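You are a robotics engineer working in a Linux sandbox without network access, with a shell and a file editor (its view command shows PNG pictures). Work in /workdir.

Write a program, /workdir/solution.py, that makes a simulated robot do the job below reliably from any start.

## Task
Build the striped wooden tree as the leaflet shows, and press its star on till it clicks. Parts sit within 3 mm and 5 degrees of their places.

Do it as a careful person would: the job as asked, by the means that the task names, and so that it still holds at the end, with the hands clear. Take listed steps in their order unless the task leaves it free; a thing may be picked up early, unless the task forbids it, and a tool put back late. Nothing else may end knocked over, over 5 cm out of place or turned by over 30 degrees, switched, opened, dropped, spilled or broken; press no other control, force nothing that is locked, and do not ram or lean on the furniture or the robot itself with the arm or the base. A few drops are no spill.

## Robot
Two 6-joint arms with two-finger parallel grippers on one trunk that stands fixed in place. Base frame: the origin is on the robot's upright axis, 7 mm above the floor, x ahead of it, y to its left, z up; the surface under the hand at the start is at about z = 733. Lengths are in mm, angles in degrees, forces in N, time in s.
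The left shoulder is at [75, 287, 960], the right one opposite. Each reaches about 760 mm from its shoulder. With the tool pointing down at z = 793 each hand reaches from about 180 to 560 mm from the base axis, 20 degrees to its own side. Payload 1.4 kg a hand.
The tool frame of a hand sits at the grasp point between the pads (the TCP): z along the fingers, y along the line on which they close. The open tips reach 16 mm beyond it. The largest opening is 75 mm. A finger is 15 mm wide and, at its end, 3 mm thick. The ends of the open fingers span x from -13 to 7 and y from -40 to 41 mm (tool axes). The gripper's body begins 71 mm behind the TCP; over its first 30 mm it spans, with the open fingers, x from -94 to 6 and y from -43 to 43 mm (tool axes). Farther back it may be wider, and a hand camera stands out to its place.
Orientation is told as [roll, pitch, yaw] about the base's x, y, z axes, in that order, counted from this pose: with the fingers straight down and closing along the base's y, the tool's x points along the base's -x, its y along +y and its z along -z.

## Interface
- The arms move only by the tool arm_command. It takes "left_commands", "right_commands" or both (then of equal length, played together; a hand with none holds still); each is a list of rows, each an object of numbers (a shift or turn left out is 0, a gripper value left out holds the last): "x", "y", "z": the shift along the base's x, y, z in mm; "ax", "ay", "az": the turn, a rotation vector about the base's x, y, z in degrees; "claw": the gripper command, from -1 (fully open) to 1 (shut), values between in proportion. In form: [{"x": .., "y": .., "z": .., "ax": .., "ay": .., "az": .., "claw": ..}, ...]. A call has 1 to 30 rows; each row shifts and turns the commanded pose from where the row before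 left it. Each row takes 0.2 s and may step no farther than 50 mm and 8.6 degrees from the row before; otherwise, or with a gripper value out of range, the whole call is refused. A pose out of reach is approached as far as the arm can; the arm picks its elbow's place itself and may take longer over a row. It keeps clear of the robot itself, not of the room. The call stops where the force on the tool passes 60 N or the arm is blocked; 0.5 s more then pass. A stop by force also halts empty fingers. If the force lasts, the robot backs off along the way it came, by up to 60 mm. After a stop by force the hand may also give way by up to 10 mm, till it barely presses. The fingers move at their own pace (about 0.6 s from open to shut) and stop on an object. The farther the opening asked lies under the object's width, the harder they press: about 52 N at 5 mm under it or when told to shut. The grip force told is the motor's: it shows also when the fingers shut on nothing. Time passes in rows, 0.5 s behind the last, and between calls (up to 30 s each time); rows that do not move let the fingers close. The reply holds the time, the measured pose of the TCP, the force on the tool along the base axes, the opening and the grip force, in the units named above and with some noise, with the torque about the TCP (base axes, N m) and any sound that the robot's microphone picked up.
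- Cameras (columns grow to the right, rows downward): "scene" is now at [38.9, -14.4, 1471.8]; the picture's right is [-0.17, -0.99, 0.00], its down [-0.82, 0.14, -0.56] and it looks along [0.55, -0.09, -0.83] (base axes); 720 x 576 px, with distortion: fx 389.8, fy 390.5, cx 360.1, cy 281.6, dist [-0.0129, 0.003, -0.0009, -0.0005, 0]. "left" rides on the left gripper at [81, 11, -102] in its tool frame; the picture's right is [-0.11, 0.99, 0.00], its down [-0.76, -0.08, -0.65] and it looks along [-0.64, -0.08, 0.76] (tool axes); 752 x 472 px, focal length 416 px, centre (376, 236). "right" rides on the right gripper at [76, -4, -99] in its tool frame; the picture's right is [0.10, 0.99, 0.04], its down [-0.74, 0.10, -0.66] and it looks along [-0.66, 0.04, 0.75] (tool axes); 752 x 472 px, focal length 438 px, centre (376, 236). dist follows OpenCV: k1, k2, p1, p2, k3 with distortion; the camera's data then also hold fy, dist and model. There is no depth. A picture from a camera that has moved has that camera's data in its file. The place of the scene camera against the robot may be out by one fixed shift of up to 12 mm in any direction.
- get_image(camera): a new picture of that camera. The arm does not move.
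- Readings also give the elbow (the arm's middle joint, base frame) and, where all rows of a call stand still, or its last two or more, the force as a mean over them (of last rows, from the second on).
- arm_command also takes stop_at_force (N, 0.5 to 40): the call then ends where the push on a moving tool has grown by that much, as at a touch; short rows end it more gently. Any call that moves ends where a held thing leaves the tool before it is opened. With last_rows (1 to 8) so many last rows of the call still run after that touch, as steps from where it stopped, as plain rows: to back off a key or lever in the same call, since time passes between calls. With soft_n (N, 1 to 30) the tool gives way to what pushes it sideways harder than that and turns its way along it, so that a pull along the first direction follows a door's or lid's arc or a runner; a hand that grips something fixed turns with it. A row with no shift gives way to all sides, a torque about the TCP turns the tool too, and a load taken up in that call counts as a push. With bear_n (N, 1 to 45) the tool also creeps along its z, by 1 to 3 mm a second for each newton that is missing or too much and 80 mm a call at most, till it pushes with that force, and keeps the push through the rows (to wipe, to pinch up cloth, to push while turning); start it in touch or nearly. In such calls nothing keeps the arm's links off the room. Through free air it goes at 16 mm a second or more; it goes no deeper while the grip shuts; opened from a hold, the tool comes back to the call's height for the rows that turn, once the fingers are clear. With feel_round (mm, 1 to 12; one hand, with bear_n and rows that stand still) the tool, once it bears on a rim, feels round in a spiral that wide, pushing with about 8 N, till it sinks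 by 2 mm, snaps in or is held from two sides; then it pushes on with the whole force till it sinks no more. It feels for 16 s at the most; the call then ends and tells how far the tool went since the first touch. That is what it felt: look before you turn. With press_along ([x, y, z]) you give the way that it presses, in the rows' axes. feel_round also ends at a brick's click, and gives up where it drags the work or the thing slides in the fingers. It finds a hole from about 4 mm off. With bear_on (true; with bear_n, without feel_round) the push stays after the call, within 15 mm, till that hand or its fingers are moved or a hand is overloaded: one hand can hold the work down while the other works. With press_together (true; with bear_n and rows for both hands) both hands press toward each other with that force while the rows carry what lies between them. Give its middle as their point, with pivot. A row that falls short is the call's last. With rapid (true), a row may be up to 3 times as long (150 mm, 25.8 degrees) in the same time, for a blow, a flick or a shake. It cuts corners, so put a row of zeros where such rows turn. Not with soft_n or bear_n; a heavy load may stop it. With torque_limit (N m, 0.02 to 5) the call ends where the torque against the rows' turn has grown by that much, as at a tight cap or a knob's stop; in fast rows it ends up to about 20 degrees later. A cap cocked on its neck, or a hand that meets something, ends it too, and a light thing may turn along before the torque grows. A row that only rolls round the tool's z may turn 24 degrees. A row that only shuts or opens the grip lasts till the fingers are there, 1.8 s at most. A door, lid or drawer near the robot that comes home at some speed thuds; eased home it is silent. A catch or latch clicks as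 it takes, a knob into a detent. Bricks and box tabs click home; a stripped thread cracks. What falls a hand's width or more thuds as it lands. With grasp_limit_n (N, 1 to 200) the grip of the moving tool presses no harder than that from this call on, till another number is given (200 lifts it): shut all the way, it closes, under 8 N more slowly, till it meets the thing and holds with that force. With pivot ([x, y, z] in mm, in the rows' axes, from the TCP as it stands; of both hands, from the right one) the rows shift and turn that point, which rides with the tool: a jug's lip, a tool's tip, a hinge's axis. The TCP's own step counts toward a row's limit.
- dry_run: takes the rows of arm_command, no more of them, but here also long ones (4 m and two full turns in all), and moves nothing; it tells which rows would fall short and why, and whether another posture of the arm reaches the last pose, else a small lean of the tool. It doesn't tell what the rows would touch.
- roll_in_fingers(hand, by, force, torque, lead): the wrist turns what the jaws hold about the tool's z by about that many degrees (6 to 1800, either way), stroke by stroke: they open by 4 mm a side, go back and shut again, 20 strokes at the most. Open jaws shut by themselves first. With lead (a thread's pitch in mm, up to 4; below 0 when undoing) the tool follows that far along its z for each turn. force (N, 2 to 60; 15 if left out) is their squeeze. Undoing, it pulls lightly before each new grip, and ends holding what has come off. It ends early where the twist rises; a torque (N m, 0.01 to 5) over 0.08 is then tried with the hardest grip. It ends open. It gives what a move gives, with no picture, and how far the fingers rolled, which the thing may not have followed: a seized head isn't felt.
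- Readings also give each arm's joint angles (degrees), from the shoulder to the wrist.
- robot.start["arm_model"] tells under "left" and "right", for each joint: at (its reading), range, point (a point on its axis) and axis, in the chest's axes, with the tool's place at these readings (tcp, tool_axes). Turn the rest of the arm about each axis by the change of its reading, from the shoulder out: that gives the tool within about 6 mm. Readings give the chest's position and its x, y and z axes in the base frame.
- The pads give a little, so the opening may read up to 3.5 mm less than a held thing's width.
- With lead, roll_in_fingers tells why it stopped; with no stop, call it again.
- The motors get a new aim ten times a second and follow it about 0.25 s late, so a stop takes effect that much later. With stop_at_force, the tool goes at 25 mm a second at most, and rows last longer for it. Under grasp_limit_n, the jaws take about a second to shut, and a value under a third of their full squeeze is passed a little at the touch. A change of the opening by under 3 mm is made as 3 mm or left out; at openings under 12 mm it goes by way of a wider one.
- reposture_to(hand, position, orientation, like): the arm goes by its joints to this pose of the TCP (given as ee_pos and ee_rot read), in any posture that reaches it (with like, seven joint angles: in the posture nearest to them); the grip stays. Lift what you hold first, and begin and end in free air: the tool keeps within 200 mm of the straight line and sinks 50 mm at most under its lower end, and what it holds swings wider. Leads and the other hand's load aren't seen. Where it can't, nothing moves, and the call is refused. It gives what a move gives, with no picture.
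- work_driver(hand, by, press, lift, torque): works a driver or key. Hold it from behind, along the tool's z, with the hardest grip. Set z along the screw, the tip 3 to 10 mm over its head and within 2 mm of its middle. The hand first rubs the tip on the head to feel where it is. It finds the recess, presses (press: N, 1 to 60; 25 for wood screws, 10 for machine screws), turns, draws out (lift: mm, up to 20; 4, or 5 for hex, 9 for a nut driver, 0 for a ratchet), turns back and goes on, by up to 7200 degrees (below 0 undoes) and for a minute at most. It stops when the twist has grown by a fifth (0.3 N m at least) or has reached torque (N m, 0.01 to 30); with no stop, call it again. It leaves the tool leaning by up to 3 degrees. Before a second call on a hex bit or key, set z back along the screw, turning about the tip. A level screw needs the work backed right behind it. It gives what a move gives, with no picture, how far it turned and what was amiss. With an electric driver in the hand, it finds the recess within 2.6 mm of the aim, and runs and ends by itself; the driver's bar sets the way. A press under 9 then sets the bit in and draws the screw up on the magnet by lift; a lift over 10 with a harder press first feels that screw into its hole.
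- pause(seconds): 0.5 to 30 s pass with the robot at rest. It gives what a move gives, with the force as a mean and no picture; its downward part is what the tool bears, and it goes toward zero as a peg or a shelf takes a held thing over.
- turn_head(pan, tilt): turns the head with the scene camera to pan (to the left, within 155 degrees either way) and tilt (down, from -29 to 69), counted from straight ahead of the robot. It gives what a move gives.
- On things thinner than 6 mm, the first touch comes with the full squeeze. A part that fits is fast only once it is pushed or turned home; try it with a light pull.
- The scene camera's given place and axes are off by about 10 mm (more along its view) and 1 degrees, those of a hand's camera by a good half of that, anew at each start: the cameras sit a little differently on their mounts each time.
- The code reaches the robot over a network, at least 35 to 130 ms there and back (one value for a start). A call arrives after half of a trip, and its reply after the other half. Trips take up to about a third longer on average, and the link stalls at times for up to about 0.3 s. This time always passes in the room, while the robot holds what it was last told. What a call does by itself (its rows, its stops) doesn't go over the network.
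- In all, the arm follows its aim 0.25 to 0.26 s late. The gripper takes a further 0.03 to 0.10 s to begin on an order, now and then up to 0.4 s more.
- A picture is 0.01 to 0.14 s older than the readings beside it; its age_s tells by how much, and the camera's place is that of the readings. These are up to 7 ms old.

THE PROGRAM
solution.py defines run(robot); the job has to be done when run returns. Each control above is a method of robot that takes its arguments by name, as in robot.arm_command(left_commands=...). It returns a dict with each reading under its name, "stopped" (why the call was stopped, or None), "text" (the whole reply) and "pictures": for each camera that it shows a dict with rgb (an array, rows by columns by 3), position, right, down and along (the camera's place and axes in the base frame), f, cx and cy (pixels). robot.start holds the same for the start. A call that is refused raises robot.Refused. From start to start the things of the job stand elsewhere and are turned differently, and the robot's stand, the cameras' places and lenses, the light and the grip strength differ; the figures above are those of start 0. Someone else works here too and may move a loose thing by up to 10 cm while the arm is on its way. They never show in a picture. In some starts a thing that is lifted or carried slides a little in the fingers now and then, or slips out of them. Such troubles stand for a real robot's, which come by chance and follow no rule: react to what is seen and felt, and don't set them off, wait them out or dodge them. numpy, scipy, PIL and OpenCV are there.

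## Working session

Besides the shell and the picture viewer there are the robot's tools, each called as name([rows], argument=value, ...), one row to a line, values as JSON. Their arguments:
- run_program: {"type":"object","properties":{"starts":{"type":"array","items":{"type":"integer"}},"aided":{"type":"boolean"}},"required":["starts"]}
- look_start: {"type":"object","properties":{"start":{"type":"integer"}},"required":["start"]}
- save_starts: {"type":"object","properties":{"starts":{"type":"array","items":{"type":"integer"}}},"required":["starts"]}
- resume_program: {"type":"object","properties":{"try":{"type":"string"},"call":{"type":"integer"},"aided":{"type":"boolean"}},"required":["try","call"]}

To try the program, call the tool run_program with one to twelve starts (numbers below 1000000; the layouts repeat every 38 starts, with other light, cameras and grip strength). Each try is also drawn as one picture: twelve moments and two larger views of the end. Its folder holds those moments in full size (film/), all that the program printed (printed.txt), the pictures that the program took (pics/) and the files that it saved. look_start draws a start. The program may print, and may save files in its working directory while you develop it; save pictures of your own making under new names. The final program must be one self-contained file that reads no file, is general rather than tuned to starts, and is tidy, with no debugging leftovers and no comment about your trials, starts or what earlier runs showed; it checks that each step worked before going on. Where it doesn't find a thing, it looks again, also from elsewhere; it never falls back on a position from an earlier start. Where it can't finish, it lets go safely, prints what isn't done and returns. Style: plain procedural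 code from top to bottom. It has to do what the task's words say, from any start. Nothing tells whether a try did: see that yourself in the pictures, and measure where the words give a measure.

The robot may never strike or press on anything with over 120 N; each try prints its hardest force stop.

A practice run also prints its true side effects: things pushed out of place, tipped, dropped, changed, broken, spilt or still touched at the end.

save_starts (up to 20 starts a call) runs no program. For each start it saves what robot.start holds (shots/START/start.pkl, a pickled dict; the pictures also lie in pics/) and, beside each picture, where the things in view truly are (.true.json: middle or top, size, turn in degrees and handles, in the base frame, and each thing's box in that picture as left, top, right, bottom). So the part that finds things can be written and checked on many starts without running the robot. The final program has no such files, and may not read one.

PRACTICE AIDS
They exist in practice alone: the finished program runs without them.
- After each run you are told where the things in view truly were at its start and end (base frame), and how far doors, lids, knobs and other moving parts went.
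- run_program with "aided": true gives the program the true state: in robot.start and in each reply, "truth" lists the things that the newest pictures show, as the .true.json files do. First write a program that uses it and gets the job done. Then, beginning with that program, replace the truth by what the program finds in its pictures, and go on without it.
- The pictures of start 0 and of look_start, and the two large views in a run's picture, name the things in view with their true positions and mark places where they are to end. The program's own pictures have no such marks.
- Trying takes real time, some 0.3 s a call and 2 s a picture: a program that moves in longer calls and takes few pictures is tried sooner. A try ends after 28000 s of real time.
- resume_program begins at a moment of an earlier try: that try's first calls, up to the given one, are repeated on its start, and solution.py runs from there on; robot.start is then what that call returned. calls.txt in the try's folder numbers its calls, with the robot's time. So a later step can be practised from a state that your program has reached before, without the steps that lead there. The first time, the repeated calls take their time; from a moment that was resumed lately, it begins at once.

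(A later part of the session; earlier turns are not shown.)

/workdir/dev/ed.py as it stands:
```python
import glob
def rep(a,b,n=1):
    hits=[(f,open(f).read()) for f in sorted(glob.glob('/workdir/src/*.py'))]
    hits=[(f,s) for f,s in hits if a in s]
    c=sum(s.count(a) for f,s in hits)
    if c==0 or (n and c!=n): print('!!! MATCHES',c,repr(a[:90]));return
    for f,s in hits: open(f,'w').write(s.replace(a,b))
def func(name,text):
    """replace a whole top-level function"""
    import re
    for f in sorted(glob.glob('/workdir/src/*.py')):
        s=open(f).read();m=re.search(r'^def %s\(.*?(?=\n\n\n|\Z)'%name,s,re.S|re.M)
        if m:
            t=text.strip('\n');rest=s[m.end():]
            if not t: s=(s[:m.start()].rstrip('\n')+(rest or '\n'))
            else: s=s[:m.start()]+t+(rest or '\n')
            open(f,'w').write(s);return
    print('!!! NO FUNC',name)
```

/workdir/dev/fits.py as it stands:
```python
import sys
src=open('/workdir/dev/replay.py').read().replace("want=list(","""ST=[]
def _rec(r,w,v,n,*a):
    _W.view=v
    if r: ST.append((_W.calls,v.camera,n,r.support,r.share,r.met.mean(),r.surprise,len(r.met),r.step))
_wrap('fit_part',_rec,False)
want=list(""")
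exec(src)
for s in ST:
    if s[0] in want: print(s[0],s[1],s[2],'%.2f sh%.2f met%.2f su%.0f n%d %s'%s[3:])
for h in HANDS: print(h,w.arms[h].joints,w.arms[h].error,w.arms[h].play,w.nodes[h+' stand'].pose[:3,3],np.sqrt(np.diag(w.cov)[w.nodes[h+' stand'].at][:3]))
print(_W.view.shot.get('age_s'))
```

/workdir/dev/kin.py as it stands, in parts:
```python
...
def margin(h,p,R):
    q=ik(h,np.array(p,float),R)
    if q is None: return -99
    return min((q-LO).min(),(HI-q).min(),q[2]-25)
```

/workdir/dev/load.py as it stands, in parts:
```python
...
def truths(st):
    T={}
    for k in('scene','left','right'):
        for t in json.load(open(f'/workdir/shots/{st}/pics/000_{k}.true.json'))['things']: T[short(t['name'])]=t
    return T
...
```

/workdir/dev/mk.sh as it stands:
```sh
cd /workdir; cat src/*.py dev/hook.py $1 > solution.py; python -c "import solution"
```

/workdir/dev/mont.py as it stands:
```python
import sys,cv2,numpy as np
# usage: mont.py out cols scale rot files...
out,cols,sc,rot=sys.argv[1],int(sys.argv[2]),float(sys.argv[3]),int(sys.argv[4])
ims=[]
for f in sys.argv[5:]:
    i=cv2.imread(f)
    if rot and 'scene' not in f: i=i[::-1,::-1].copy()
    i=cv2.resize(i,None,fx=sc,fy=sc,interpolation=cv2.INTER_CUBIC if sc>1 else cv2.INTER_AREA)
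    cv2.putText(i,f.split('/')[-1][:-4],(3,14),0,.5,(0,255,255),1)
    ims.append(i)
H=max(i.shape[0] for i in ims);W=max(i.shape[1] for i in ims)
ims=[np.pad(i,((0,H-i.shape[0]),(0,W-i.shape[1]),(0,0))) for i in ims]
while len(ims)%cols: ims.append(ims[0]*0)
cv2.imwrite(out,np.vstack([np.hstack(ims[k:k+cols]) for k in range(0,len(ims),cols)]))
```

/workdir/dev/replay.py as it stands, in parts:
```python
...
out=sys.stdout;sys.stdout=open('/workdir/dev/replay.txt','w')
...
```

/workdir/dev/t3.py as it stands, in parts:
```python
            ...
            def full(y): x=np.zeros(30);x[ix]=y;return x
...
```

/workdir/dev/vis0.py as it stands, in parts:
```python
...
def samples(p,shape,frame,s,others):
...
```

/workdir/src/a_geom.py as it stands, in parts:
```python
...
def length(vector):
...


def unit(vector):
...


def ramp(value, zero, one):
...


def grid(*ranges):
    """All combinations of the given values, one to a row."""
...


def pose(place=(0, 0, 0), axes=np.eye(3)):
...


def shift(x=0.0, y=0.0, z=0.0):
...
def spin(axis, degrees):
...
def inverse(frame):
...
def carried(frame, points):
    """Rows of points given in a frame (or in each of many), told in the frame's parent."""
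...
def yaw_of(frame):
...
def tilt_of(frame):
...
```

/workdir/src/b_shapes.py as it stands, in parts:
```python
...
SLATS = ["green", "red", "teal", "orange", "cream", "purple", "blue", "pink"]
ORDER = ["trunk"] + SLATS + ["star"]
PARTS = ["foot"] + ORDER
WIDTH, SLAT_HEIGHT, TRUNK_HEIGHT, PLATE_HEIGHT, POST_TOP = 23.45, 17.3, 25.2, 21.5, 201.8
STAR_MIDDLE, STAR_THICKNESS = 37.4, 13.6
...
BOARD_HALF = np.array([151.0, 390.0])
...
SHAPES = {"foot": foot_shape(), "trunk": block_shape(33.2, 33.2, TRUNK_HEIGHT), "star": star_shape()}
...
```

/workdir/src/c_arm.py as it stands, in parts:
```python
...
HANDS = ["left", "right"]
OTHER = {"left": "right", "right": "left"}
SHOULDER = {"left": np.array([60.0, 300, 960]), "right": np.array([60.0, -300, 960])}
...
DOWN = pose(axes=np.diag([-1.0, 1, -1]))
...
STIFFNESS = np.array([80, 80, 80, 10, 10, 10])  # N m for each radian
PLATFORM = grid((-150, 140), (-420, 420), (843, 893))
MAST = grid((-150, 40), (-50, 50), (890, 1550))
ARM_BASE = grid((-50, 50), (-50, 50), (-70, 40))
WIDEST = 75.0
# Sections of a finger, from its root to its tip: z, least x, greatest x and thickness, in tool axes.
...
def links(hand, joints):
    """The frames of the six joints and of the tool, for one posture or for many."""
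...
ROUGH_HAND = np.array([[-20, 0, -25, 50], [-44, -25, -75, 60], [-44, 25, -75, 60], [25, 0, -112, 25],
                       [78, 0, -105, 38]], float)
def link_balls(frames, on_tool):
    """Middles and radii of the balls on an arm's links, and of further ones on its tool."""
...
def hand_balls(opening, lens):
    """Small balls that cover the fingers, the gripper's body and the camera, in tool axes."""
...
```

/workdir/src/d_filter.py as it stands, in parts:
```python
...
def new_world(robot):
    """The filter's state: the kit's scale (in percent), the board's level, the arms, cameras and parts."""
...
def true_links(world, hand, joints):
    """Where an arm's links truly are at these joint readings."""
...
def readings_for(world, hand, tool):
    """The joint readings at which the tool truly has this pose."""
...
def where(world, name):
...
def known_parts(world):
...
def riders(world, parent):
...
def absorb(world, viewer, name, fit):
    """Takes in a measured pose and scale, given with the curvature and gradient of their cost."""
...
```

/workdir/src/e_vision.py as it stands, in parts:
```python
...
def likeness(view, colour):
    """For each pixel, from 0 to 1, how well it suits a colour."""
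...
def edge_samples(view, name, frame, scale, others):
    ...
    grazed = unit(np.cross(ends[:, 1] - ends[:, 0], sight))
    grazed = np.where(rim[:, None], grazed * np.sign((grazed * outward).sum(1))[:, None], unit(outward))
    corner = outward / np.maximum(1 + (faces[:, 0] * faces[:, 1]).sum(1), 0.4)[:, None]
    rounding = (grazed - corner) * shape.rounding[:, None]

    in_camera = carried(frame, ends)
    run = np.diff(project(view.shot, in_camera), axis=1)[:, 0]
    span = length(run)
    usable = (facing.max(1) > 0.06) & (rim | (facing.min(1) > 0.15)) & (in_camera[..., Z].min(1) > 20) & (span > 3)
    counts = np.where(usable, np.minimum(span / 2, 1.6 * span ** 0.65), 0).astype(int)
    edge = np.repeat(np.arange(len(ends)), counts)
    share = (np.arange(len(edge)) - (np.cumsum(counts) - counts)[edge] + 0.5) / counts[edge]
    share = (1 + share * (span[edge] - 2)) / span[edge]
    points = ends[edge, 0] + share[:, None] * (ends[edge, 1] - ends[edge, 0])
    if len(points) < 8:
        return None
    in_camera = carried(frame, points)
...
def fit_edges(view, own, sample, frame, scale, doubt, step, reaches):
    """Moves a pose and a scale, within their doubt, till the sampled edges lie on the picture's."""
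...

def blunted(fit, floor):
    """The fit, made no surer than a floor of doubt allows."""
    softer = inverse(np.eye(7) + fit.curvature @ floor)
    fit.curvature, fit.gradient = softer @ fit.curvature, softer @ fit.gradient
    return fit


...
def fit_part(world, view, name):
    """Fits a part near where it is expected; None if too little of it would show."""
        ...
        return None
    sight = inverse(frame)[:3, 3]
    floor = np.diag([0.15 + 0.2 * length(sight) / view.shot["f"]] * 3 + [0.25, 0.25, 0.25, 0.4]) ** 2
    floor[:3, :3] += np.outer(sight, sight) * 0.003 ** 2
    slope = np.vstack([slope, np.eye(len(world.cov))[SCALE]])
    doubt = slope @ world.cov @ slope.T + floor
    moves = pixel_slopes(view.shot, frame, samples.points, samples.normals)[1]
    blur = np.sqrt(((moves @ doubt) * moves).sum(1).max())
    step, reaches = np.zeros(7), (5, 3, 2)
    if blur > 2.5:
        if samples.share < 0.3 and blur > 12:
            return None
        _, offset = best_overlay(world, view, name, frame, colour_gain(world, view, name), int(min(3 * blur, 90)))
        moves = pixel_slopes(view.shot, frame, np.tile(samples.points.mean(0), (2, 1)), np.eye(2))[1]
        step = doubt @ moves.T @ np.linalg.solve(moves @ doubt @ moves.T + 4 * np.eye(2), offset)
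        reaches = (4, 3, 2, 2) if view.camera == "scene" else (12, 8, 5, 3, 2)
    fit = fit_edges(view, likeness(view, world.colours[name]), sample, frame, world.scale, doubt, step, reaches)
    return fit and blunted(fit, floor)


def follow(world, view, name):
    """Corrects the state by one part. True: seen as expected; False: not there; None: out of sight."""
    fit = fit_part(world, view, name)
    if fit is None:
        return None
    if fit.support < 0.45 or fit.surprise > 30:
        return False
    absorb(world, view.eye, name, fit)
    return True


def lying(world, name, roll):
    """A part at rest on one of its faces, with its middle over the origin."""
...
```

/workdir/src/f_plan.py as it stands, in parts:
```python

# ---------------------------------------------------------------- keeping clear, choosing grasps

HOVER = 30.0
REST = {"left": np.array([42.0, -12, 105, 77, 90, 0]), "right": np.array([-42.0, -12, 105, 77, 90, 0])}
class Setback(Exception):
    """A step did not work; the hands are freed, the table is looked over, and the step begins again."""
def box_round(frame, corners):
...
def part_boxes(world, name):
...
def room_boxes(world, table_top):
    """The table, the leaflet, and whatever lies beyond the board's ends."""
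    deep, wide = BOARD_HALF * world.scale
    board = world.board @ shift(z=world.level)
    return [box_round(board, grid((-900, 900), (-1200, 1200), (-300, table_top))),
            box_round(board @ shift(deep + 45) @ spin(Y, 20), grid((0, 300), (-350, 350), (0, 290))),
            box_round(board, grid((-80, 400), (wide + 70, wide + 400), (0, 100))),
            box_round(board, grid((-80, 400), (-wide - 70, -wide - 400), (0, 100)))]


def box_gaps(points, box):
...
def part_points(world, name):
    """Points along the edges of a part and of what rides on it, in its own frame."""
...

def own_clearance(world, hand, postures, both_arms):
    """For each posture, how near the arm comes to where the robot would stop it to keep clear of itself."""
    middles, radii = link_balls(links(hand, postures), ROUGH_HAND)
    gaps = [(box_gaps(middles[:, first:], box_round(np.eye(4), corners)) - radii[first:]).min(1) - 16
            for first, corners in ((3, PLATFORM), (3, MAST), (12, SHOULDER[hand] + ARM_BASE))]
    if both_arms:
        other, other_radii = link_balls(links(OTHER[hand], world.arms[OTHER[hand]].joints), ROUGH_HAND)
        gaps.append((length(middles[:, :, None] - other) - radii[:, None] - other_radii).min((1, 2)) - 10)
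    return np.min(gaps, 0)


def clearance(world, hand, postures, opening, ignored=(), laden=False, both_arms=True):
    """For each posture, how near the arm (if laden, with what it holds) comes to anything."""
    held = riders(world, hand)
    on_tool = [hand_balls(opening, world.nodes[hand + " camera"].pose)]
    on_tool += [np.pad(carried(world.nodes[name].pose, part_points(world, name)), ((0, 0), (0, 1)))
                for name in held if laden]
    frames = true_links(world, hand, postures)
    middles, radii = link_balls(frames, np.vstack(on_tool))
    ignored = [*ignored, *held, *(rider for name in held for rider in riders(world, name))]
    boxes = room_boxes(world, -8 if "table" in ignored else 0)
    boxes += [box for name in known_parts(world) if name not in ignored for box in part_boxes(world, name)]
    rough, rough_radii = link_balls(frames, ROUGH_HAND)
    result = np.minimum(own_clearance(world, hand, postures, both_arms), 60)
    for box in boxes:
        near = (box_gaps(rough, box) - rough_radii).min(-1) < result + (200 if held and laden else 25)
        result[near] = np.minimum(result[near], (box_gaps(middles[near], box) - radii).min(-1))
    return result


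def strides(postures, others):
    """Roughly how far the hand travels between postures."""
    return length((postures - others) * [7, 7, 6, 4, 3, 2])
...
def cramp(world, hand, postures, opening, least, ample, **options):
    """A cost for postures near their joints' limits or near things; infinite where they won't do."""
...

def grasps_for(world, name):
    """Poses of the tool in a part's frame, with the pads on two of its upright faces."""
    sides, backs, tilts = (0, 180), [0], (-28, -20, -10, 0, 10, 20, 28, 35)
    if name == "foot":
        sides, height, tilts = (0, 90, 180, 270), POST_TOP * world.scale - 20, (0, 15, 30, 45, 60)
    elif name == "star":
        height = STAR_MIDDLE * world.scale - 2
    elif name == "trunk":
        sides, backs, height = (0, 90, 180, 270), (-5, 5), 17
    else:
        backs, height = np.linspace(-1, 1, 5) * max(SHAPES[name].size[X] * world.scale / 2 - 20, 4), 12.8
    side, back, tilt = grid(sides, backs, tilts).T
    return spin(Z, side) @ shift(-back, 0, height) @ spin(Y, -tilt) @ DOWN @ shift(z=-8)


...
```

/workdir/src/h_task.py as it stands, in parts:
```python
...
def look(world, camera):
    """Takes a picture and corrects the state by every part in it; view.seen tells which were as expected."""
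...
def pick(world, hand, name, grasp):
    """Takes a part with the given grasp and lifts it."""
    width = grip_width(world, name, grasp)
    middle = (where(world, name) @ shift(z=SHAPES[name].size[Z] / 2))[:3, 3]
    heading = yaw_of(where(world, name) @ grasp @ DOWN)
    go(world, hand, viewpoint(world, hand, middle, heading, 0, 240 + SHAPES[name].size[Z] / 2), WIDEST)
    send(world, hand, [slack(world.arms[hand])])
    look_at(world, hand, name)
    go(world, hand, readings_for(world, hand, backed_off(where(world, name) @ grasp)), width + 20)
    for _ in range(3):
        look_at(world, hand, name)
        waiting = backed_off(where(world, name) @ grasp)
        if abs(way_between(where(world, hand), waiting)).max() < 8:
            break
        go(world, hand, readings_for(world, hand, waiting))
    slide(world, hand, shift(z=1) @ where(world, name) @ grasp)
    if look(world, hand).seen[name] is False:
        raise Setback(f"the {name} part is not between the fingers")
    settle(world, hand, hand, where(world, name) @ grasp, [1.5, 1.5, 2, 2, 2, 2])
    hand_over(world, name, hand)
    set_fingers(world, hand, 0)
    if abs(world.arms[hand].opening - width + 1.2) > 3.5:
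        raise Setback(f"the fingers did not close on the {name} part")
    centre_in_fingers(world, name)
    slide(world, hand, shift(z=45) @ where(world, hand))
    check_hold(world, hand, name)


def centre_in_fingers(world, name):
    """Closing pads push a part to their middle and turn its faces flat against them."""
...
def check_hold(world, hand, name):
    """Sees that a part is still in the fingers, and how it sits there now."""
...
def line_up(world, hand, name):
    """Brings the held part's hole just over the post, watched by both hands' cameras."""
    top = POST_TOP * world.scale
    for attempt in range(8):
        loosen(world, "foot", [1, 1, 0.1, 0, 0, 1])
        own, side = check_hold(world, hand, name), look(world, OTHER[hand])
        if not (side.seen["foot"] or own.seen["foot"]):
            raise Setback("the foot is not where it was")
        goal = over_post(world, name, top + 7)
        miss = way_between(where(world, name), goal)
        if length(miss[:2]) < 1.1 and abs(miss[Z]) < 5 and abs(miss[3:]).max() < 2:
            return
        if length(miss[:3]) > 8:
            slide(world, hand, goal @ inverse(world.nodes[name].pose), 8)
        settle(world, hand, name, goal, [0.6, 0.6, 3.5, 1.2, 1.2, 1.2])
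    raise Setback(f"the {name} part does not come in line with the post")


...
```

```bash
cd /workdir && cat > /tmp/e.py <<'EOF'
exec(open('/workdir/dev/ed.py').read())
rep('''PLATFORM = grid((-150, 140), (-420, 420), (843, 893))
MAST = grid((-150, 40), (-50, 50), (890, 1550))
ARM_BASE = grid((-50, 50), (-50, 50), (-70, 40))
''','''PLATFORM = grid((-150, 150), (-420, 420), (798, 848))
MAST = grid((-150, 45), (-55, 55), (848, 1550))
ARM_BASE = grid((-50, 65), (-80, 80), (-112, 20))
''')
func('own_clearance','''
def least_gaps(frames, on_tool, boxes, overhang, first=0):
    """For each posture, the least gap between boxes and an arm's balls, counted from the given one on."""
    rough, radii = link_balls(frames, ROUGH_HAND)
    result = np.full(len(rough), 60.0)
    for box in boxes:
        near = (box_gaps(rough, box) - radii)[:, first:].min(1) < result + overhang
        if near.any():
            middles, sizes = link_balls([frame[near] for frame in frames], on_tool)
            result[near] = np.minimum(result[near], (box_gaps(middles, box) - sizes)[:, first:].min(1))
    return result
''')
func('clearance','''
def clearance(world, hand, postures, opening, ignored=(), laden=False, both_arms=True):
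    """For each posture, how near the arm (if laden, with what it holds) comes to anything."""
    held = riders(world, hand)
    bare = hand_balls(opening, world.nodes[hand + " camera"].pose)
    load = [np.pad(carried(world.nodes[name].pose, part_points(world, name)), ((0, 0), (0, 1)))
            for name in held if laden]
    ignored = [*ignored, *held, *(rider for name in held for rider in riders(world, name))]
    boxes = room_boxes(world, -8 if "table" in ignored else 0)
    boxes += [box for name in known_parts(world) if name not in ignored for box in part_boxes(world, name)]
    gaps = [least_gaps(true_links(world, hand, postures), np.vstack([bare, *load]), boxes, 200 if load else 25)]
    # The robot keeps clear of itself by its readings, and with a margin.
    frames = links(hand, postures)
    body = [box_round(np.eye(4), corners) for corners in (PLATFORM, MAST, SHOULDER[hand] + ARM_BASE)]
    gaps.append(least_gaps(frames, bare, body, 25, 4) - 18)
    if both_arms:
        middles, radii = link_balls(frames, ROUGH_HAND)
        others = link_balls(links(OTHER[hand], world.arms[OTHER[hand]].joints), ROUGH_HAND)[0]
        gaps.append((length(middles[:, :, None] - others) - radii[:, None] - radii).min((1, 2)) - 10)
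    return np.min(gaps, 0)
''')
rep('''    """The table, the leaflet, and whatever''','''    """The table, the robot's platform, the leaflet, and whatever''')
rep('''(-300, table_top))),
''','''(-300, table_top))), box_round(np.eye(4), PLATFORM),
''')
rep('''    step, reaches = np.zeros(7), (5, 3, 2)
    if blur > 2.5:
        if samples.share < 0.3 and blur > 12:
            return None
        _, offset''','''    if samples.share < 0.3 and blur > 12:
        return None
    reaches = (5, 3, 2) if blur < 2.5 else (4, 3, 2, 2) if view.camera == "scene" else (12, 8, 5, 3, 2)
    own = likeness(view, world.colours[name])
    fit = fit_edges(view, own, sample, frame, world.scale, doubt, np.zeros(7), reaches)
    if blur > 2.5 and merit(fit) < 0.85:
        _, offset''')
rep('''        reaches = (4, 3, 2, 2) if view.camera == "scene" else (12, 8, 5, 3, 2)
    fit = fit_edges(view, likeness(view, world.colours[name]), sample, frame, world.scale, doubt, step, reaches)
    return''','''        fit = max(fit, fit_edges(view, own, sample, frame, world.scale, doubt, step, reaches), key=merit)
    return''')
rep('''def blunted(fit''','''def merit(fit):
    """From 0 to 1, how much of the outline and of all edges a fit has met."""
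    return (fit.support + fit.met.mean()) / 2 if fit else 0


def blunted(fit''')
func('follow','''
def follow(world, view, name):
    """Corrects the state by one part. True: seen as expected; False: not there; None: too little in sight to tell."""
    fit = fit_part(world, view, name)
    if merit(fit) > 0.65 and fit.surprise < 30:
        absorb(world, view.eye, name, fit)
        return True
    return False if fit and fit.share > 0.5 else None
''')
EOF
python /tmp/e.py; python dev/t7.py | tail -38 | grep -o '^.. \|\*\*[a-z]*([^)]*)' | tr '\n' ' '; sh dev/mk.sh
```

```text
 0  **pink(313,-158,-125)  1  **red(261,-318,1) **orange(207,100,-84) **purple(227,-426,152)  2  **trunk(404,-91,-107) **red(630,-274,106)  3  **red(441,-226,12)  4  **trunk(440,48,-115) **teal(623,-307,-105) **pink(595,-126,-104) **star(427,-70,79)  5  **pink(310,-345,0)  6  **pink(195,-133,-105)  7   8   9  10  **red(211,-372,-88) 11  12  **orange(202,326,127) **blue(206,199,78) 13  **cream(564,118,-106) 14  15  **trunk(455,43,-74) **pink(485,-340,-113) 16  **green(611,-134,-85) 17  18  **blue(203,-78,-94) 19  20  **trunk(374,-3,8) **orange(209,121,-74) **cream(461,250,124) **pink(714,-150,-28) 21  **trunk(376,33,12) **teal(610,-290,77) 22  **trunk(375,15,3) 23  **trunk(405,-40,-116) 24  **cream(558,87,-100) **blue(240,-64,-178) 26  27  28  **star(374,-69,88) 29  30  **orange(207,393,11) **pink(426,-89,-93) 31  32  **teal(226,-153,75) **pink(190,-237,-178) 33  **trunk(442,1,80) **blue(347,-75,-107) 34  **red(368,-262,60) **orange(213,294,94) **pink(259,-244,-40) 35  36  **trunk(371,65,-121) 37  
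```

run_program(starts=[31])

```text
start 31: the program ran to its end; ended at 393 s after 217 calls; force stops 0; side effects: st orange is still touched; picture: runs/017_start31/film.png
truly, at the start (base frame, mm): tree foot middle [563.0, -49.0, 850.0], turned -164.0 degrees; tree trunk middle [449.0, 94.0, 763.0], turned 87.0 degrees; green tree slat middle [365.0, -307.0, 760.0], turned 67.0 degrees; red tree slat middle [313.0, -32.0, 760.0], turned 89.0 degrees; teal tree slat middle [594.0, -214.0, 760.0], turned 120.0 degrees; orange tree slat middle [452.0, 191.0, 760.0], turned -113.0 degrees; cream tree slat middle [292.0, 284.0, 760.0], turned 87.0 degrees; purple tree slat middle [333.0, -173.0, 760.0], turned 85.0 degrees; blue tree slat middle [367.0, 255.0, 760.0], turned -168.0 degrees; pink tree slat middle [497.0, -196.0, 760.0], turned -36.0 degrees; tree star middle [373.0, -121.0, 783.0], turned 87.0 degrees; tree parts board middle [446.0, 5.0, 753.0], turned -86.0 degrees
truly, at the end (base frame, mm): tree foot middle [428.0, -1.0, 850.0], turned -179.0 degrees; tree trunk middle [428.0, -1.0, 786.0], turned -179.0 degrees; green tree slat middle [428.0, -1.0, 807.0], turned 1.0 degrees; red tree slat middle [428.0, -1.0, 824.0], turned 1.0 degrees; teal tree slat middle [428.0, -1.0, 841.0], turned -179.0 degrees; orange tree slat middle [428.0, 1.0, 982.0], turned -179.0 degrees; cream tree slat middle [292.0, 284.0, 760.0], turned 87.0 degrees; purple tree slat middle [333.0, -173.0, 760.0], turned 85.0 degrees; blue tree slat middle [367.0, 255.0, 760.0], turned -168.0 degrees; pink tree slat middle [497.0, -196.0, 760.0], turned -36.0 degrees; tree star middle [373.0, -121.0, 783.0], turned 87.0 degrees; tree parts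 board middle [446.0, 5.0, 753.0], turned -86.0 degrees; tree leaflet middle [753.0, 111.0, 878.0], turned -84.0 degrees
<run_path>.Setback: the foot is not where it was
```

```bash
cd /workdir && cat > dev/log.sh <<'EOF'
grep -v '^  File\|^    [a-z~]\|^     *[~^]\|^Traceback' /workdir/runs/$1/out.txt | cut -c1-${W:-190}
EOF
sh dev/log.sh 017_start31 | tail -5; python dev/fits.py 017_start31 216 217 | grep foot
```

```text
 215   392  line_up left orange
 216   392   look left 3 orange:0.80/1 inhand [-38.7   0.   19.4] post [-2.2  2.3 25.4  0.8  1.5 -0.1]
 217   392   look right 8 orange:1.00/4 !foot:0.43/3 inhand [-39.5   0.   19.9] post [-0.2  2.6 24.2  0.7  1.4 -0. ]
 217   392   SETBACK the foot is not where it was
<run_path>.Setback: the foot is not where it was
217 right foot 0.43 sh1.00 met0.77 su3 n184 [-0.3  1.1 -0.5 -0.2 -0.1  0.2 -0.4]
217 right foot 0.43 sh1.00 met0.77 su3 n184 [-0.3  1.  -0.6 -0.2 -0.1  0.2 -0.4]
```

View /workdir/dev/a.png

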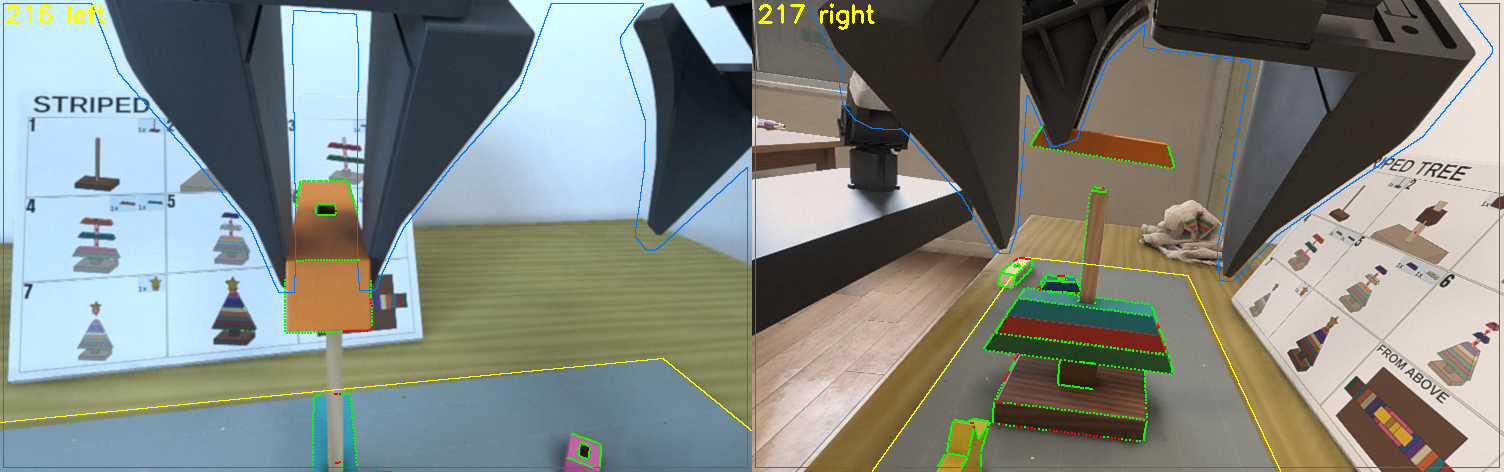

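```bash
cd /workdir && cat > /tmp/e.py <<'EOF'
exec(open('/workdir/dev/ed.py').read())
rep('(facing.max(1) > 0.06)','(facing.max(1) > 0)')
rep('if merit(fit) > 0.65 and fit.surprise < 30:','if fit and merit(fit) > 0.53 + fit.surprise / 110:')
rep('''        own, side = check_hold(world, hand, name), look(world, OTHER[hand])
        if not (side.seen["foot"] or own.seen["foot"]):
''','''        check_hold(world, hand, name)
        seen = look(world, OTHER[hand]).seen
        if not any(seen[part] for part in ["foot"] + riders(world, "foot")):
''')
EOF
python /tmp/e.py; sh dev/mk.sh
```

```text
(no output)
```

run_program(starts=[31,14])

```text
start 31: the program ran to its end; ended at 401 s after 231 calls; force stops 0; side effects: none; picture: runs/018_start31/film.png
truly, at the start (base frame, mm): tree foot middle [563.0, -49.0, 850.0], turned -164.0 degrees; tree trunk middle [449.0, 94.0, 763.0], turned 87.0 degrees; green tree slat middle [365.0, -307.0, 760.0], turned 67.0 degrees; red tree slat middle [313.0, -32.0, 760.0], turned 89.0 degrees; teal tree slat middle [594.0, -214.0, 760.0], turned 120.0 degrees; orange tree slat middle [452.0, 191.0, 760.0], turned -113.0 degrees; cream tree slat middle [292.0, 284.0, 760.0], turned 87.0 degrees; purple tree slat middle [333.0, -173.0, 760.0], turned 85.0 degrees; blue tree slat middle [367.0, 255.0, 760.0], turned -168.0 degrees; pink tree slat middle [497.0, -196.0, 760.0], turned -36.0 degrees; tree star middle [373.0, -121.0, 783.0], turned 87.0 degrees; tree parts board middle [446.0, 5.0, 753.0], turned -86.0 degrees
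truly, at the end (base frame, mm): tree foot middle [429.0, -1.0, 850.0], turned 180.0 degrees; green tree slat middle [430.0, 0.0, 807.0], turned 0.0 degrees; red tree slat middle [430.0, -1.0, 824.0], turned 1.0 degrees; teal tree slat middle [430.0, 0.0, 841.0], turned -180.0 degrees; orange tree slat middle [532.0, 139.0, 760.0], turned -111.0 degrees; cream tree slat middle [292.0, 284.0, 760.0], turned 87.0 degrees; purple tree slat middle [333.0, -173.0, 760.0], turned 85.0 degrees; blue tree slat middle [367.0, 255.0, 760.0], turned -168.0 degrees; pink tree slat middle [497.0, -196.0, 760.0], turned -36.0 degrees; tree star middle [373.0, -121.0, 783.0], turned 87.0 degrees; tree parts board middle [446.0, 5.0, 753.0], turned -86.0 degrees; tree leaflet middle [753.0, 111.0, 878.0], turned -84.0 degrees; painted t-shirt middle [587.0, 587.0, 777.0], its own corners (two of the hem, then the upper outer ends) [[666.0, 597.0, 747.0], [595.0, 584.0, 747.0], [532.0, 682.0, 746.0], [647.0, 514.0, 746.0]], the middle of its top edge [502.0, 604.0, 750.0], 20% lying open
<run_path>.Setback: the orange part is not between the fingers

start 14: the program ran to its end; ended at 698 s after 401 calls; force stops 0; side effects: the hand isn't clear of st star; picture: runs/018_start14/film.png
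truly, at the start (base frame, mm): tree foot middle [565.0, -37.0, 853.0], turned 21.0 degrees; tree trunk middle [397.0, -79.0, 764.0], turned -163.0 degrees; green tree slat middle [520.0, -369.0, 760.0], turned 165.0 degrees; red tree slat middle [529.0, 204.0, 760.0], turned 44.0 degrees; teal tree slat middle [393.0, -350.0, 760.0], turned -113.0 degrees; orange tree slat middle [368.0, 103.0, 760.0], turned -107.0 degrees; cream tree slat middle [633.0, 159.0, 760.0], turned 24.0 degrees; purple tree slat middle [334.0, -112.0, 760.0], turned 77.0 degrees; blue tree slat middle [377.0, 208.0, 760.0], turned 15.0 degrees; pink tree slat middle [612.0, -270.0, 760.0], turned -143.0 degrees; tree star middle [387.0, -194.0, 785.0], turned -84.0 degrees; tree parts board middle [486.0, -79.0, 753.0], turned -92.0 degrees
truly, at the end (base frame, mm): tree foot middle [453.0, 0.0, 853.0], turned -1.0 degrees; green tree slat middle [453.0, 0.0, 809.0], turned 179.0 degrees; red tree slat middle [453.0, 0.0, 827.0], turned -1.0 degrees; teal tree slat middle [453.0, 0.0, 844.0], turned 179.0 degrees; pink tree slat middle [453.0, 0.0, 933.0], turned 179.0 degrees; tree star middle [387.0, -194.0, 785.0], turned -84.0 degrees; tree parts board middle [486.0, -79.0, 753.0], turned -92.0 degrees; tree leaflet middle [808.0, -66.0, 878.0], turned -94.0 degrees; carousel parts board middle [551.0, -81.0, 393.0], turned 88.0 degrees
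<run_path>.Setback: the star part is not between the fingers
```

```bash
cd /workdir && sh dev/log.sh 018_start31 | tail -11; sh dev/log.sh 018_start14 | tail -8; python dev/fits.py 018_start14 396 399 401 | grep star; cp dev/a.png dev/b.png; python dev/fits.py 018_start31 225 226 229 231 | grep orange;  python dev/mont.py dev/c.png 1 1 0 dev/b.png dev/a.png
```

```text
 218   374  look left 6 !trunk:0.31/0 
 218   374 survey
 223   388  look scene 10  
 223   388 pick left orange
 226   394  look left 3  
 227   396  fingers 43 43.0 0.0
 229   398  look left 2  
 230   401  slid [-3.1 -0.5 -1.3  0.   0.7 -0.2] F [0.4, -0.8, 0.8]
 231   401  look left 1 !orange:0.01/0 
 231   401  SETBACK the orange part is not between the fingers
<run_path>.Setback: the orange part is not between the fingers
 392   683 pick left star
 396   692  look left 2 !trunk:0.42/1 
 397   693  fingers 34 33.4 0.1
 399   696  look left 1  
 400   698  slid [ 1.1  0.4  1.8 -0.1 -0.1  0.3] F [-2.4, 3.5, 0.6]
 401   698  look left 0 !star:0.65/19 
 401   698  SETBACK the star part is not between the fingers
<run_path>.Setback: the star part is not between the fingers
396 left star 0.92 sh1.00 met0.95 su7 n212 [-0.7  0.5  2.7  0.4  0.   0.3  0.4]
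399 left star 0.83 sh1.00 met0.94 su5 n198 [-0.2 -0.   0.5  0.4 -0.5 -0.6  0.2]
401 left star 0.65 sh1.00 met0.75 su19 n291 [-1.3  3.7  1.2  0.3  0.3 -1.   0. ]
226 left orange 0.99 sh1.00 met1.00 su0 n189 [-0.1 -0.1  0.   0.1  0.1 -0.1  0. ]
229 left orange 1.00 sh0.72 met0.99 su2 n172 [-1.1 -0.1  0.9 -0.1  0.2  0.   0.3]
231 left orange 0.01 sh1.00 met0.00 su0 n233 [-0.1 -0.1  0.  -0.  -0.   0.   0. ]
231 left orange 0.01 sh1.00 met0.00 su0 n233 [-0.1 -0.1  0.  -0.  -0.   0.   0. ]
```

View /workdir/dev/c.png

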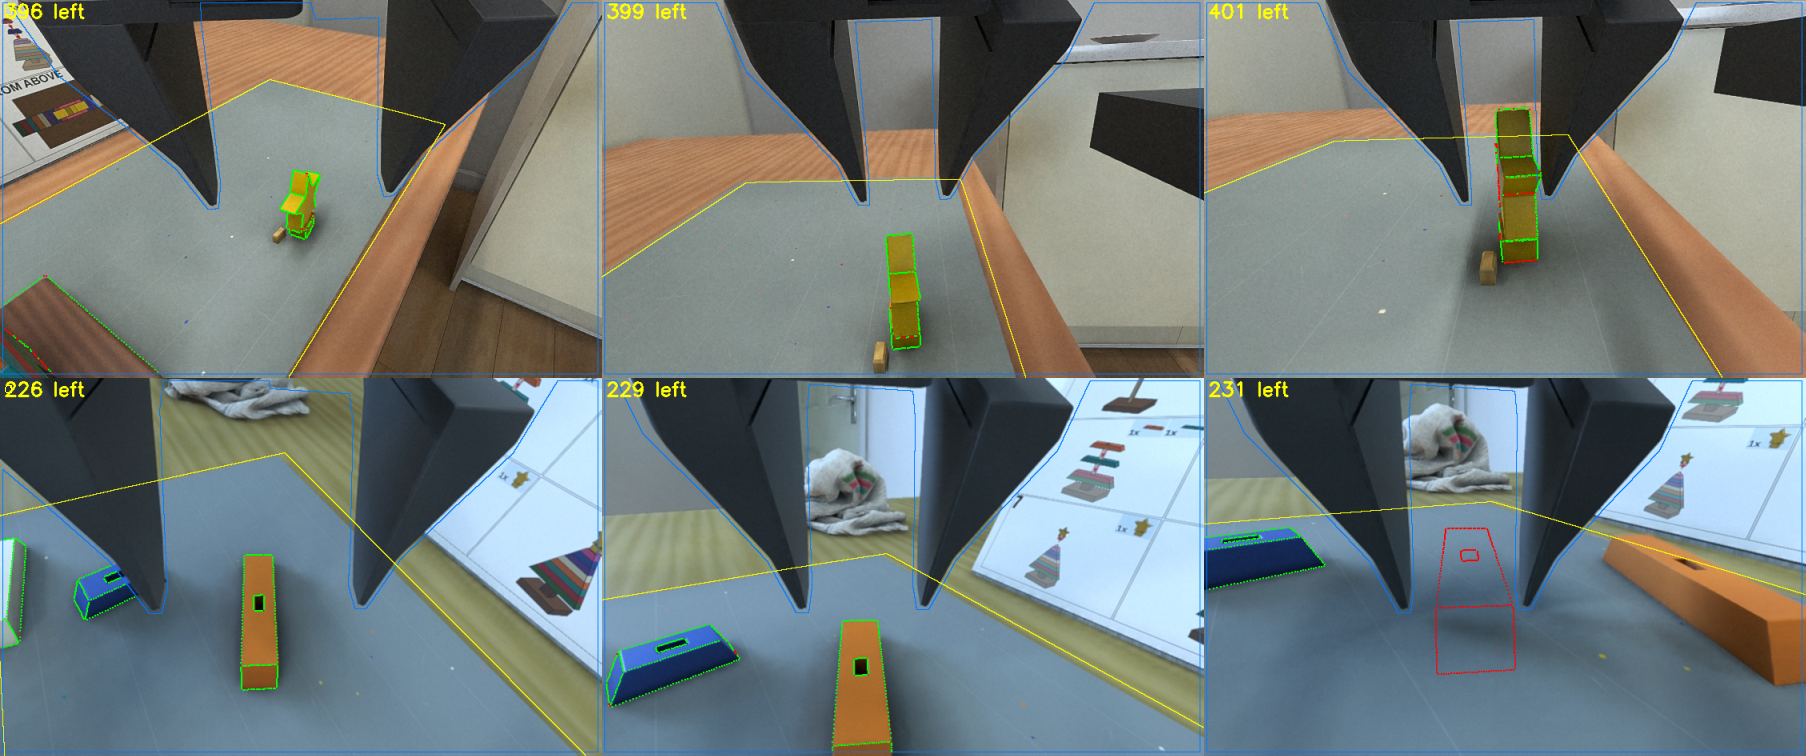

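```bash
cd /workdir && python - <<'EOF'
s=open('src/f_plan.py').read()
head=s[:s.index('def grasps_for')].replace('keeping clear, choosing grasps','keeping clear')
open('src/f_plan.py','w').write(head.rstrip('\n')+'\n')
EOF
cat > src/f_qgrasp.py <<'EOF'


# ---------------------------------------------------------------- choosing grasps and places

# Turns and leans by which the hand may meet a part askew, the mildest first.
ASKEW = [grid([0], [0]), grid((-18, 18), [0]), grid((-35, 35), [0]), grid((-20, 0, 20), (-12, 12)),
         grid((-45, -25, 0, 25, 45), (-20, 20))]


def upright(world, name):
    return tilt_of(where(world, name)) < 35


def loose_parts(world):
    return [name for name in ORDER if name in riders(world, None)]


def next_part(world):
    return next((name for name in ORDER if name not in riders(world, "foot")), None)


def grasps_for(world, name, turn=0, lean=0):
    """Poses of the tool in a part's frame, with the pads at two of the faces that stand upright."""
    top = where(world, name)[Z, :3]
    top = np.sign(top) * (abs(top) == abs(top).max())
    along = np.eye(3)[Z if top[X] or (name == "star" and top[Y]) else X]
    axes = np.c_[along, np.cross(top, along), top]
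    long, _, high = abs(SHAPES[name].size @ axes) * world.scale
    resting = pose((0, 0, SHAPES[name].size[Z] * world.scale / 2), axes) @ shift(z=-high / 2)
    sides, tilts, height = (0, 180), (-28, -20, -10, 0, 10, 20, 28, 35), 12.8
    if name == "foot":
        sides, spots, tilts, height = (0, 90, 180, 270), [0], (0, 15, 30, 45, 60), high - 20
    elif name == "star":
        spots, height = ([0], STAR_MIDDLE * world.scale - 2) if top[Z] else ([13 * world.scale], 10.5)
    elif name == "trunk":
        sides, spots, height = (0, 90, 180, 270), (-5, 0, 5), 17
    else:
        spots = np.linspace(-1, 1, 5) * max(long / 2 - 20 - abs(turn) / 3, 4)
    side, spot, tilt = grid(sides, spots, tilts).T
    spot = spot * (side % 180 == 0)
    return (resting @ shift(spot, 0, height + abs(lean) / 5) @ spin(Z, side + turn) @ spin(X, lean)
            @ spin(Y, -tilt) @ DOWN @ shift(z=-8))


def grip_width(world, name, grasp):
    """How wide a part is between the pads."""
    size = {"foot": [13.5, 6.6, 0], "star": [SHAPES["star"].size[X], STAR_THICKNESS, 0]}.get(name, SHAPES[name].size)
    return np.take(size, abs(grasp[..., :3, Y]).argmax(-1)) * world.scale


def seat_of(world, name):
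    """The height at which a part sits on the foot."""
    return world.scale * (PLATE_HEIGHT + sum(SHAPES[lower].size[Z] for lower in ORDER[:ORDER.index(name)]))


def lowest_hold(world, hand, name, grasps):
    """How far down the post a part can be led before the post's top would meet the hand."""
    balls = hand_balls(WIDEST, world.nodes[hand + " camera"].pose)
    middles, radii = carried(grasps, balls[:, :3]), balls[:, 3]
    over = (abs(middles[..., X]) < 12 + radii) & (abs(middles[..., Y]) < 9 + radii)
    roof = np.where(over, middles[..., Z] - radii, np.inf).min(-1)
    return np.maximum(seat_of(world, name), POST_TOP * world.scale - roof + 3)


def threading(world, hand, name, grasps):
    """For each way round and each grasp, the cost of leading the part down the post."""
    low = lowest_hold(world, hand, name, grasps)
    costs = [sum(cramp(world, hand, readings_for(world, hand, where(world, "foot") @ shift(z=z) @ spin(Z, way) @ grasps),
                       45, 2, 8, ignored=["foot", name] + riders(world, "foot"), both_arms=False)
                 for z in (POST_TOP * world.scale + HOVER, low)) for way in (0, 180)]
    from_above = (grasps[:, Z, Z] < -0.4) & (abs(grasps[:, Z, Y]) < 0.1)
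    return np.where(from_above, np.array(costs) + ((low - seat_of(world, name)) / 25) ** 1.5, np.inf)


def backed_off(tool, distance=65):
    """Where the tool waits over a grasp."""
    return shift(*np.moveaxis(distance * unit([0, 0, 2] - tool[..., :3, Z]), -1, 0)) @ tool


def reaching(world, hand, name, tools, opening):
    """For each tool pose at a part, the cost of coming down to it with open fingers."""
    return sum(cramp(world, hand, readings_for(world, hand, at), opening, least, ample, both_arms=False,
                     ignored=[name, "table"])
               for at, least, ample in ((tools, 3, 14), (backed_off(tools), 6, 20)))


def best_grasp(world, name, onward, askew=ASKEW):
    """The best way to take a part, given the cost of what each hand is to do with each grasp; or None."""
    grasps = grasps_for(world, name)
    after = {hand: onward(hand, grasps) for hand in HANDS}
    for level, slants in enumerate(askew):
        plans = []
        for hand, (turn, lean) in itertools.product(HANDS, slants):
            usable = np.flatnonzero(np.isfinite(after[hand]))
            if len(usable):
                approaches = grasps_for(world, name, turn, lean)[usable]
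                openings = np.minimum(grip_width(world, name, grasps[usable]) + 20 + abs(turn) / 2, WIDEST)
                costs = reaching(world, hand, name, where(world, name) @ approaches, openings.max())
                costs += after[hand][usable] + 3 * level
                i = costs.argmin()
                plans.append(SimpleNamespace(name=name, hand=hand, grasp=approaches[i], opening=openings[i],
                                             width=grip_width(world, name, grasps[usable[i]]), cost=costs[i]))
        if any(np.isfinite(plan.cost) for plan in plans):
            return min(plans, key=lambda plan: plan.cost)
    return None


def direct_grasp(world, name):
    """A way to take a part so that it can go straight onto the post."""
    return best_grasp(world, name, lambda hand, grasps: threading(world, hand, name, grasps).min(0), ASKEW[:1])


def effort(world, name):
    """How hard it is to get a part from where it lies onto the post."""
    plan = direct_grasp(world, name) or best_grasp(world, name, lambda _, grasps: np.full(len(grasps), 15.0))
    return plan.cost if plan else 60


def free_room(world, name, places):
    """For each place of a part, how far it would lie from the other parts and from the board's rim."""
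    points = part_points(world, name)
    points = carried(places, points[points[:, Z] < 70])
    rim = (BOARD_HALF * world.scale - abs(carried(inverse(world.board), points)[..., :2])).min((1, 2))
    gaps = [box_gaps(points, box).min(1) for other in known_parts(world)
            if other not in [name] + riders(world, name) for box in part_boxes(world, other)]
    return np.min(gaps + [np.full(len(places), 200)], 0), rim


def free_places(world, name):
    """Different free places on the board for a part, the likeliest first; the foot's suit both hands."""
    if name == "foot":
        x, y, yaw = grid(range(300, 531, 10), range(-120, 121, 10), range(-36, 37, 12)).T
        reach = np.hypot(x - SHOULDER["left"][X], abs(y) + SHOULDER["left"][Y])
        costs = np.maximum(reach - 440, 0) / 30 + ramp(x, 360, 300) + abs(yaw) / 20
    else:
        x, y, side, yaw = grid(range(270, 581, 20), range(-460, 461, 20), (-1, 1), (-30, 0, 30)).T
        away = np.c_[x - SHOULDER["left"][X], y - side * SHOULDER["left"][Y]]
        costs = abs(length(away) - 410) / 60 + abs(yaw) / 40 + length(np.c_[x, y] - where(world, name)[:2, 3]) / 200
        yaw = yaw + np.degrees(np.arctan2(away[:, Y], away[:, X]))
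    places = shift(x, y, world.level) @ spin(Z, yaw)
    gaps, rim = free_room(world, name, places)
    costs = np.where((gaps > 9) & (rim > 5), costs + 4 * ramp(gaps, 55, 9) ** 2, np.inf)
    chosen = []
    while len(chosen) < 14 and np.isfinite(costs.min()):
        i = costs.argmin()
        chosen.append(i)
        costs[np.hypot(np.hypot(x - x[i], y - y[i]), yaw - yaw[i]) < (40 if name == "foot" else 70)] = np.inf
    return places[chosen]


def places_for(world, name):
    """Places for a part and, for each, the effort that the rest of the job then takes."""
    places, node = free_places(world, name), world.nodes[name]
    before, costs = (node.parent, node.pose), []
    for rank, place in enumerate(places):
        node.parent, node.pose = None, place
        costs.append(rank / 3 + sum(effort(world, part) for part in loose_parts(world)
                                    if name in ("foot", part) or part == next_part(world)))
    node.parent, node.pose = before
    return places, np.array(costs)


def setting_down(world, hand, name, grasps, places, costs):
    """For each grasp, the least cost of setting a part down and the part's pose then.

    A slat that can't be set upright is let go on a long edge, so that it tips over one face further."""
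    rolls = (0, -25, 25, -112, 112) if name in SLATS else [0]
    poses, totals = [], []
    for (place, cost), way, roll in itertools.product(zip(places, costs), (0, 180), rolls):
        poses.append(place @ spin(Z, way) @ shift(z=7 * bool(roll) - world.level) @ lying(world, name, roll))
        tools = poses[-1] @ grasps
        needed = np.select([grasps[:, Z, Z] > 0.6, abs(grasps[:, Z, Y]) > 0.7], [112, 25], 0) * (name in SLATS)
        usable = (tools[:, Z, Z] < -0.25) & (needed == abs(roll))
        totals.append(np.full(len(grasps), np.inf))
        if usable.any():
            opening = grip_width(world, name, grasps[usable]).max() + 14
            totals[-1][usable] = cost + reaching(world, hand, name, tools[usable], opening)
    if not poses:
        raise Setback(f"there is no free place for the {name} part")
    return np.min(totals, 0), np.array(poses)[np.argmin(totals, 0)]


def moving_grasp(world, name, places):
    """A way to take a part so that it can be set down at one of the places."""
    return best_grasp(world, name, lambda hand, grasps: setting_down(world, hand, name, grasps, *places)[0])
EOF
cat > dev/t7.py <<'EOF'
exec(open('/workdir/dev/load.py').read())
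def truth_world(st):
    start=pickle.load(open(f'shots/{st}/start.pkl','rb'));T=truths(st)
    w=new_world(SimpleNamespace(start=start))
    w.scale=T['board']['size'][0]/780;w.level=T['board']['foot_top_z'][0]+6;w.board=shift(*T['board']['centre'][:2])@spin(Z,(T['board']['yaw']+180)%180-90)
    for n in PARTS:
        if n in T: w.nodes[n].pose=shift(*T[n]['centre'][:2],w.level)@spin(Z,T[n]['yaw'])
    for h in HANDS: w.arms[h].joints=REST[h]
    return w
if __name__=='__main__':
  for st in list(map(int,sys.argv[1:])) or [s for s in range(38) if "board" in truths(s)]:
    w=truth_world(st);t0=time.time()
    if 'foot' not in known_parts(w): continue
    now=sum(effort(w,p) for p in loose_parts(w))
    P=places_for(w,'foot');g=moving_grasp(w,'foot',P)
    msg='%2d now %3.0f '%(st,now)
    if g and g.cost<now:
        S=setting_down(w,g.hand,'foot',g.grasp[None],*P)[1]
        msg+='->%3.0f (%3.0f,%3.0f,%3.0f)g%2.0f'%(g.cost,*S[0][:2,3],yaw_of(S[0]),free_room(w,'foot',S[:1])[0][0]);w.nodes['foot'].pose=S[0]
    else: msg+='stay' if g else 'STUCK'
    for n in ORDER:
        if n in known_parts(w):
            g=direct_grasp(w,n)
            if g is None:
                P=places_for(w,n);g=moving_grasp(w,n,P)
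                msg+=' %s(%.0f,%.0f,%.0f)'%(n,*where(w,n)[:2,3],yaw_of(where(w,n)))+(':%.0f t%.0f l%.0f'%(g.cost,np.degrees(np.arcsin(abs(g.grasp[:2,1]).min())),np.degrees(np.arcsin(g.grasp[2,1]))) if g else ':***')
            elif g.cost>8: msg+=' [%s %.0f]'%(n,g.cost)
        w.nodes[n].parent='foot';w.nodes[n].pose=shift(z=seat_of(w,n))
    print(msg,'%.0fs'%(time.time()-t0),flush=True)
EOF
export OMP_NUM_THREADS=1; (python dev/t7.py $(seq 0 18) > /tmp/a.txt 2>&1 &  python dev/t7.py $(seq 19 24) $(seq 26 37) > /tmp/b.txt 2>&1; wait); cat /tmp/a.txt /tmp/b.txt
```

```text
 0 now  58 -> 25 (470,-20,180)g34 pink(313,-158,-125):3 t0 l0 7s
 1 now  29 stay orange(207,100,-84):6 t18 l0 12s
 2 now 116 -> 44 (490,-60,144)g12 [trunk 8] red(630,-274,106):9 t18 l0 7s
 3 now  45 ->  5 (450, 80, 36)g24 4s
 4 now  67 -> 54 (420,120,-168)g10 [trunk 10] teal(623,-307,-105):6 t18 l0 pink(595,-126,-104):4 t0 l0 9s
 5 now  58 -> 13 (430,  0,-24)g34 star(363,-84,86):1 t0 l0 7s
 6 now  61 -> 44 (320, 90,180)g39 pink(195,-133,-105):17 t0 l-20 21s
 7 now  61 -> 10 (400, 50,  0)g25 6s
 8 now 151 ->  8 (390, 50,  0)g36 6s
 9 now  77 ->  6 (400, 50, 36)g29 6s
10 now  33 -> 31 (380,-70,-36)g38 red(211,-372,-88):8 t35 l0 13s
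11 now  25 -> 11 (420,-50,  0)g34 [trunk 9] 6s
12 now  69 -> 37 (300,120, 36)g48 blue(206,199,78):7 t18 l0 11s
13 now  34 -> 32 (400, 60,180)g40 cream(564,118,-106):4 t18 l0 8s
14 now  75 -> 10 (470, 20,  0)g36 5s
15 now 114 -> 31 (530,120,-24)g37 pink(485,-340,-113):2 t0 l0 7s
16 now  93 -> 31 (450,  0,180)g20 green(611,-134,-85):10 t18 l0 7s
17 now  46 ->  4 (440, 30, 24)g33 7s
18 now  41 -> 34 (410,-80,144)g47 blue(203,-78,-94):9 t35 l0 16s
19 now  26 ->  8 (430, 60,  0)g41 7s
20 now 155 -> 94 (470, 70, 24)g34 cream(461,250,124):3 t0 l0 pink(714,-150,-28):*** 12s
21 now 128 -> 35 (470,-30,  0)g13 teal(610,-290,77):8 t18 l0 7s
22 now  70 -> 15 (400,-50, 12)g11 star(314,-82,92):7 t0 l0 7s
23 now 153 -> 51 (460, 20,-24)g14 [trunk 15] orange(364,40,-120):0 t0 l0 pink(622,-292,150):7 t0 l0 9s
24 now  90 -> 34 (440,-90,-36)g46 cream(558,87,-100):10 t0 l-12 12s
26 now  44 -> 13 (500,-20,-36)g28 orange(629,115,29):4 t18 l0 8s
27 now  59 -> 10 (370,-10,168)g13 9s
28 now 152 -> 45 (410,-80,168)g13 trunk(424,-12,175):6 t0 l0 star(374,-69,88):*** 9s
29 now 127 -> 10 (390, 20,-168)g47 6s
30 now  55 -> 28 (430,120,-144)g24 green(366,-246,-173):0 t0 l0 5s
31 now  59 -> 11 (430,-10,180)g41 6s
32 now  78 -> 72 (360, 30,  0)g38 teal(226,-153,75):10 t35 l0 pink(190,-237,-178):4 t0 l0 22s
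33 now 153 -> 50 (450, 80,180)g16 trunk(442,1,80):7 t0 l0 purple(358,-235,33):6 t0 l0 blue(347,-75,-107):5 t0 l0 11s
34 now  93 -> 30 (310,-120,180)g23 orange(213,294,94):6 t18 l0 9s
35 now 150 -> 13 (410, 30,-168)g21 7s
36 now  99 -> 13 (460,120, 36)g22 8s
37 now  26 -> 10 (430,  0,180)g44 6s
```

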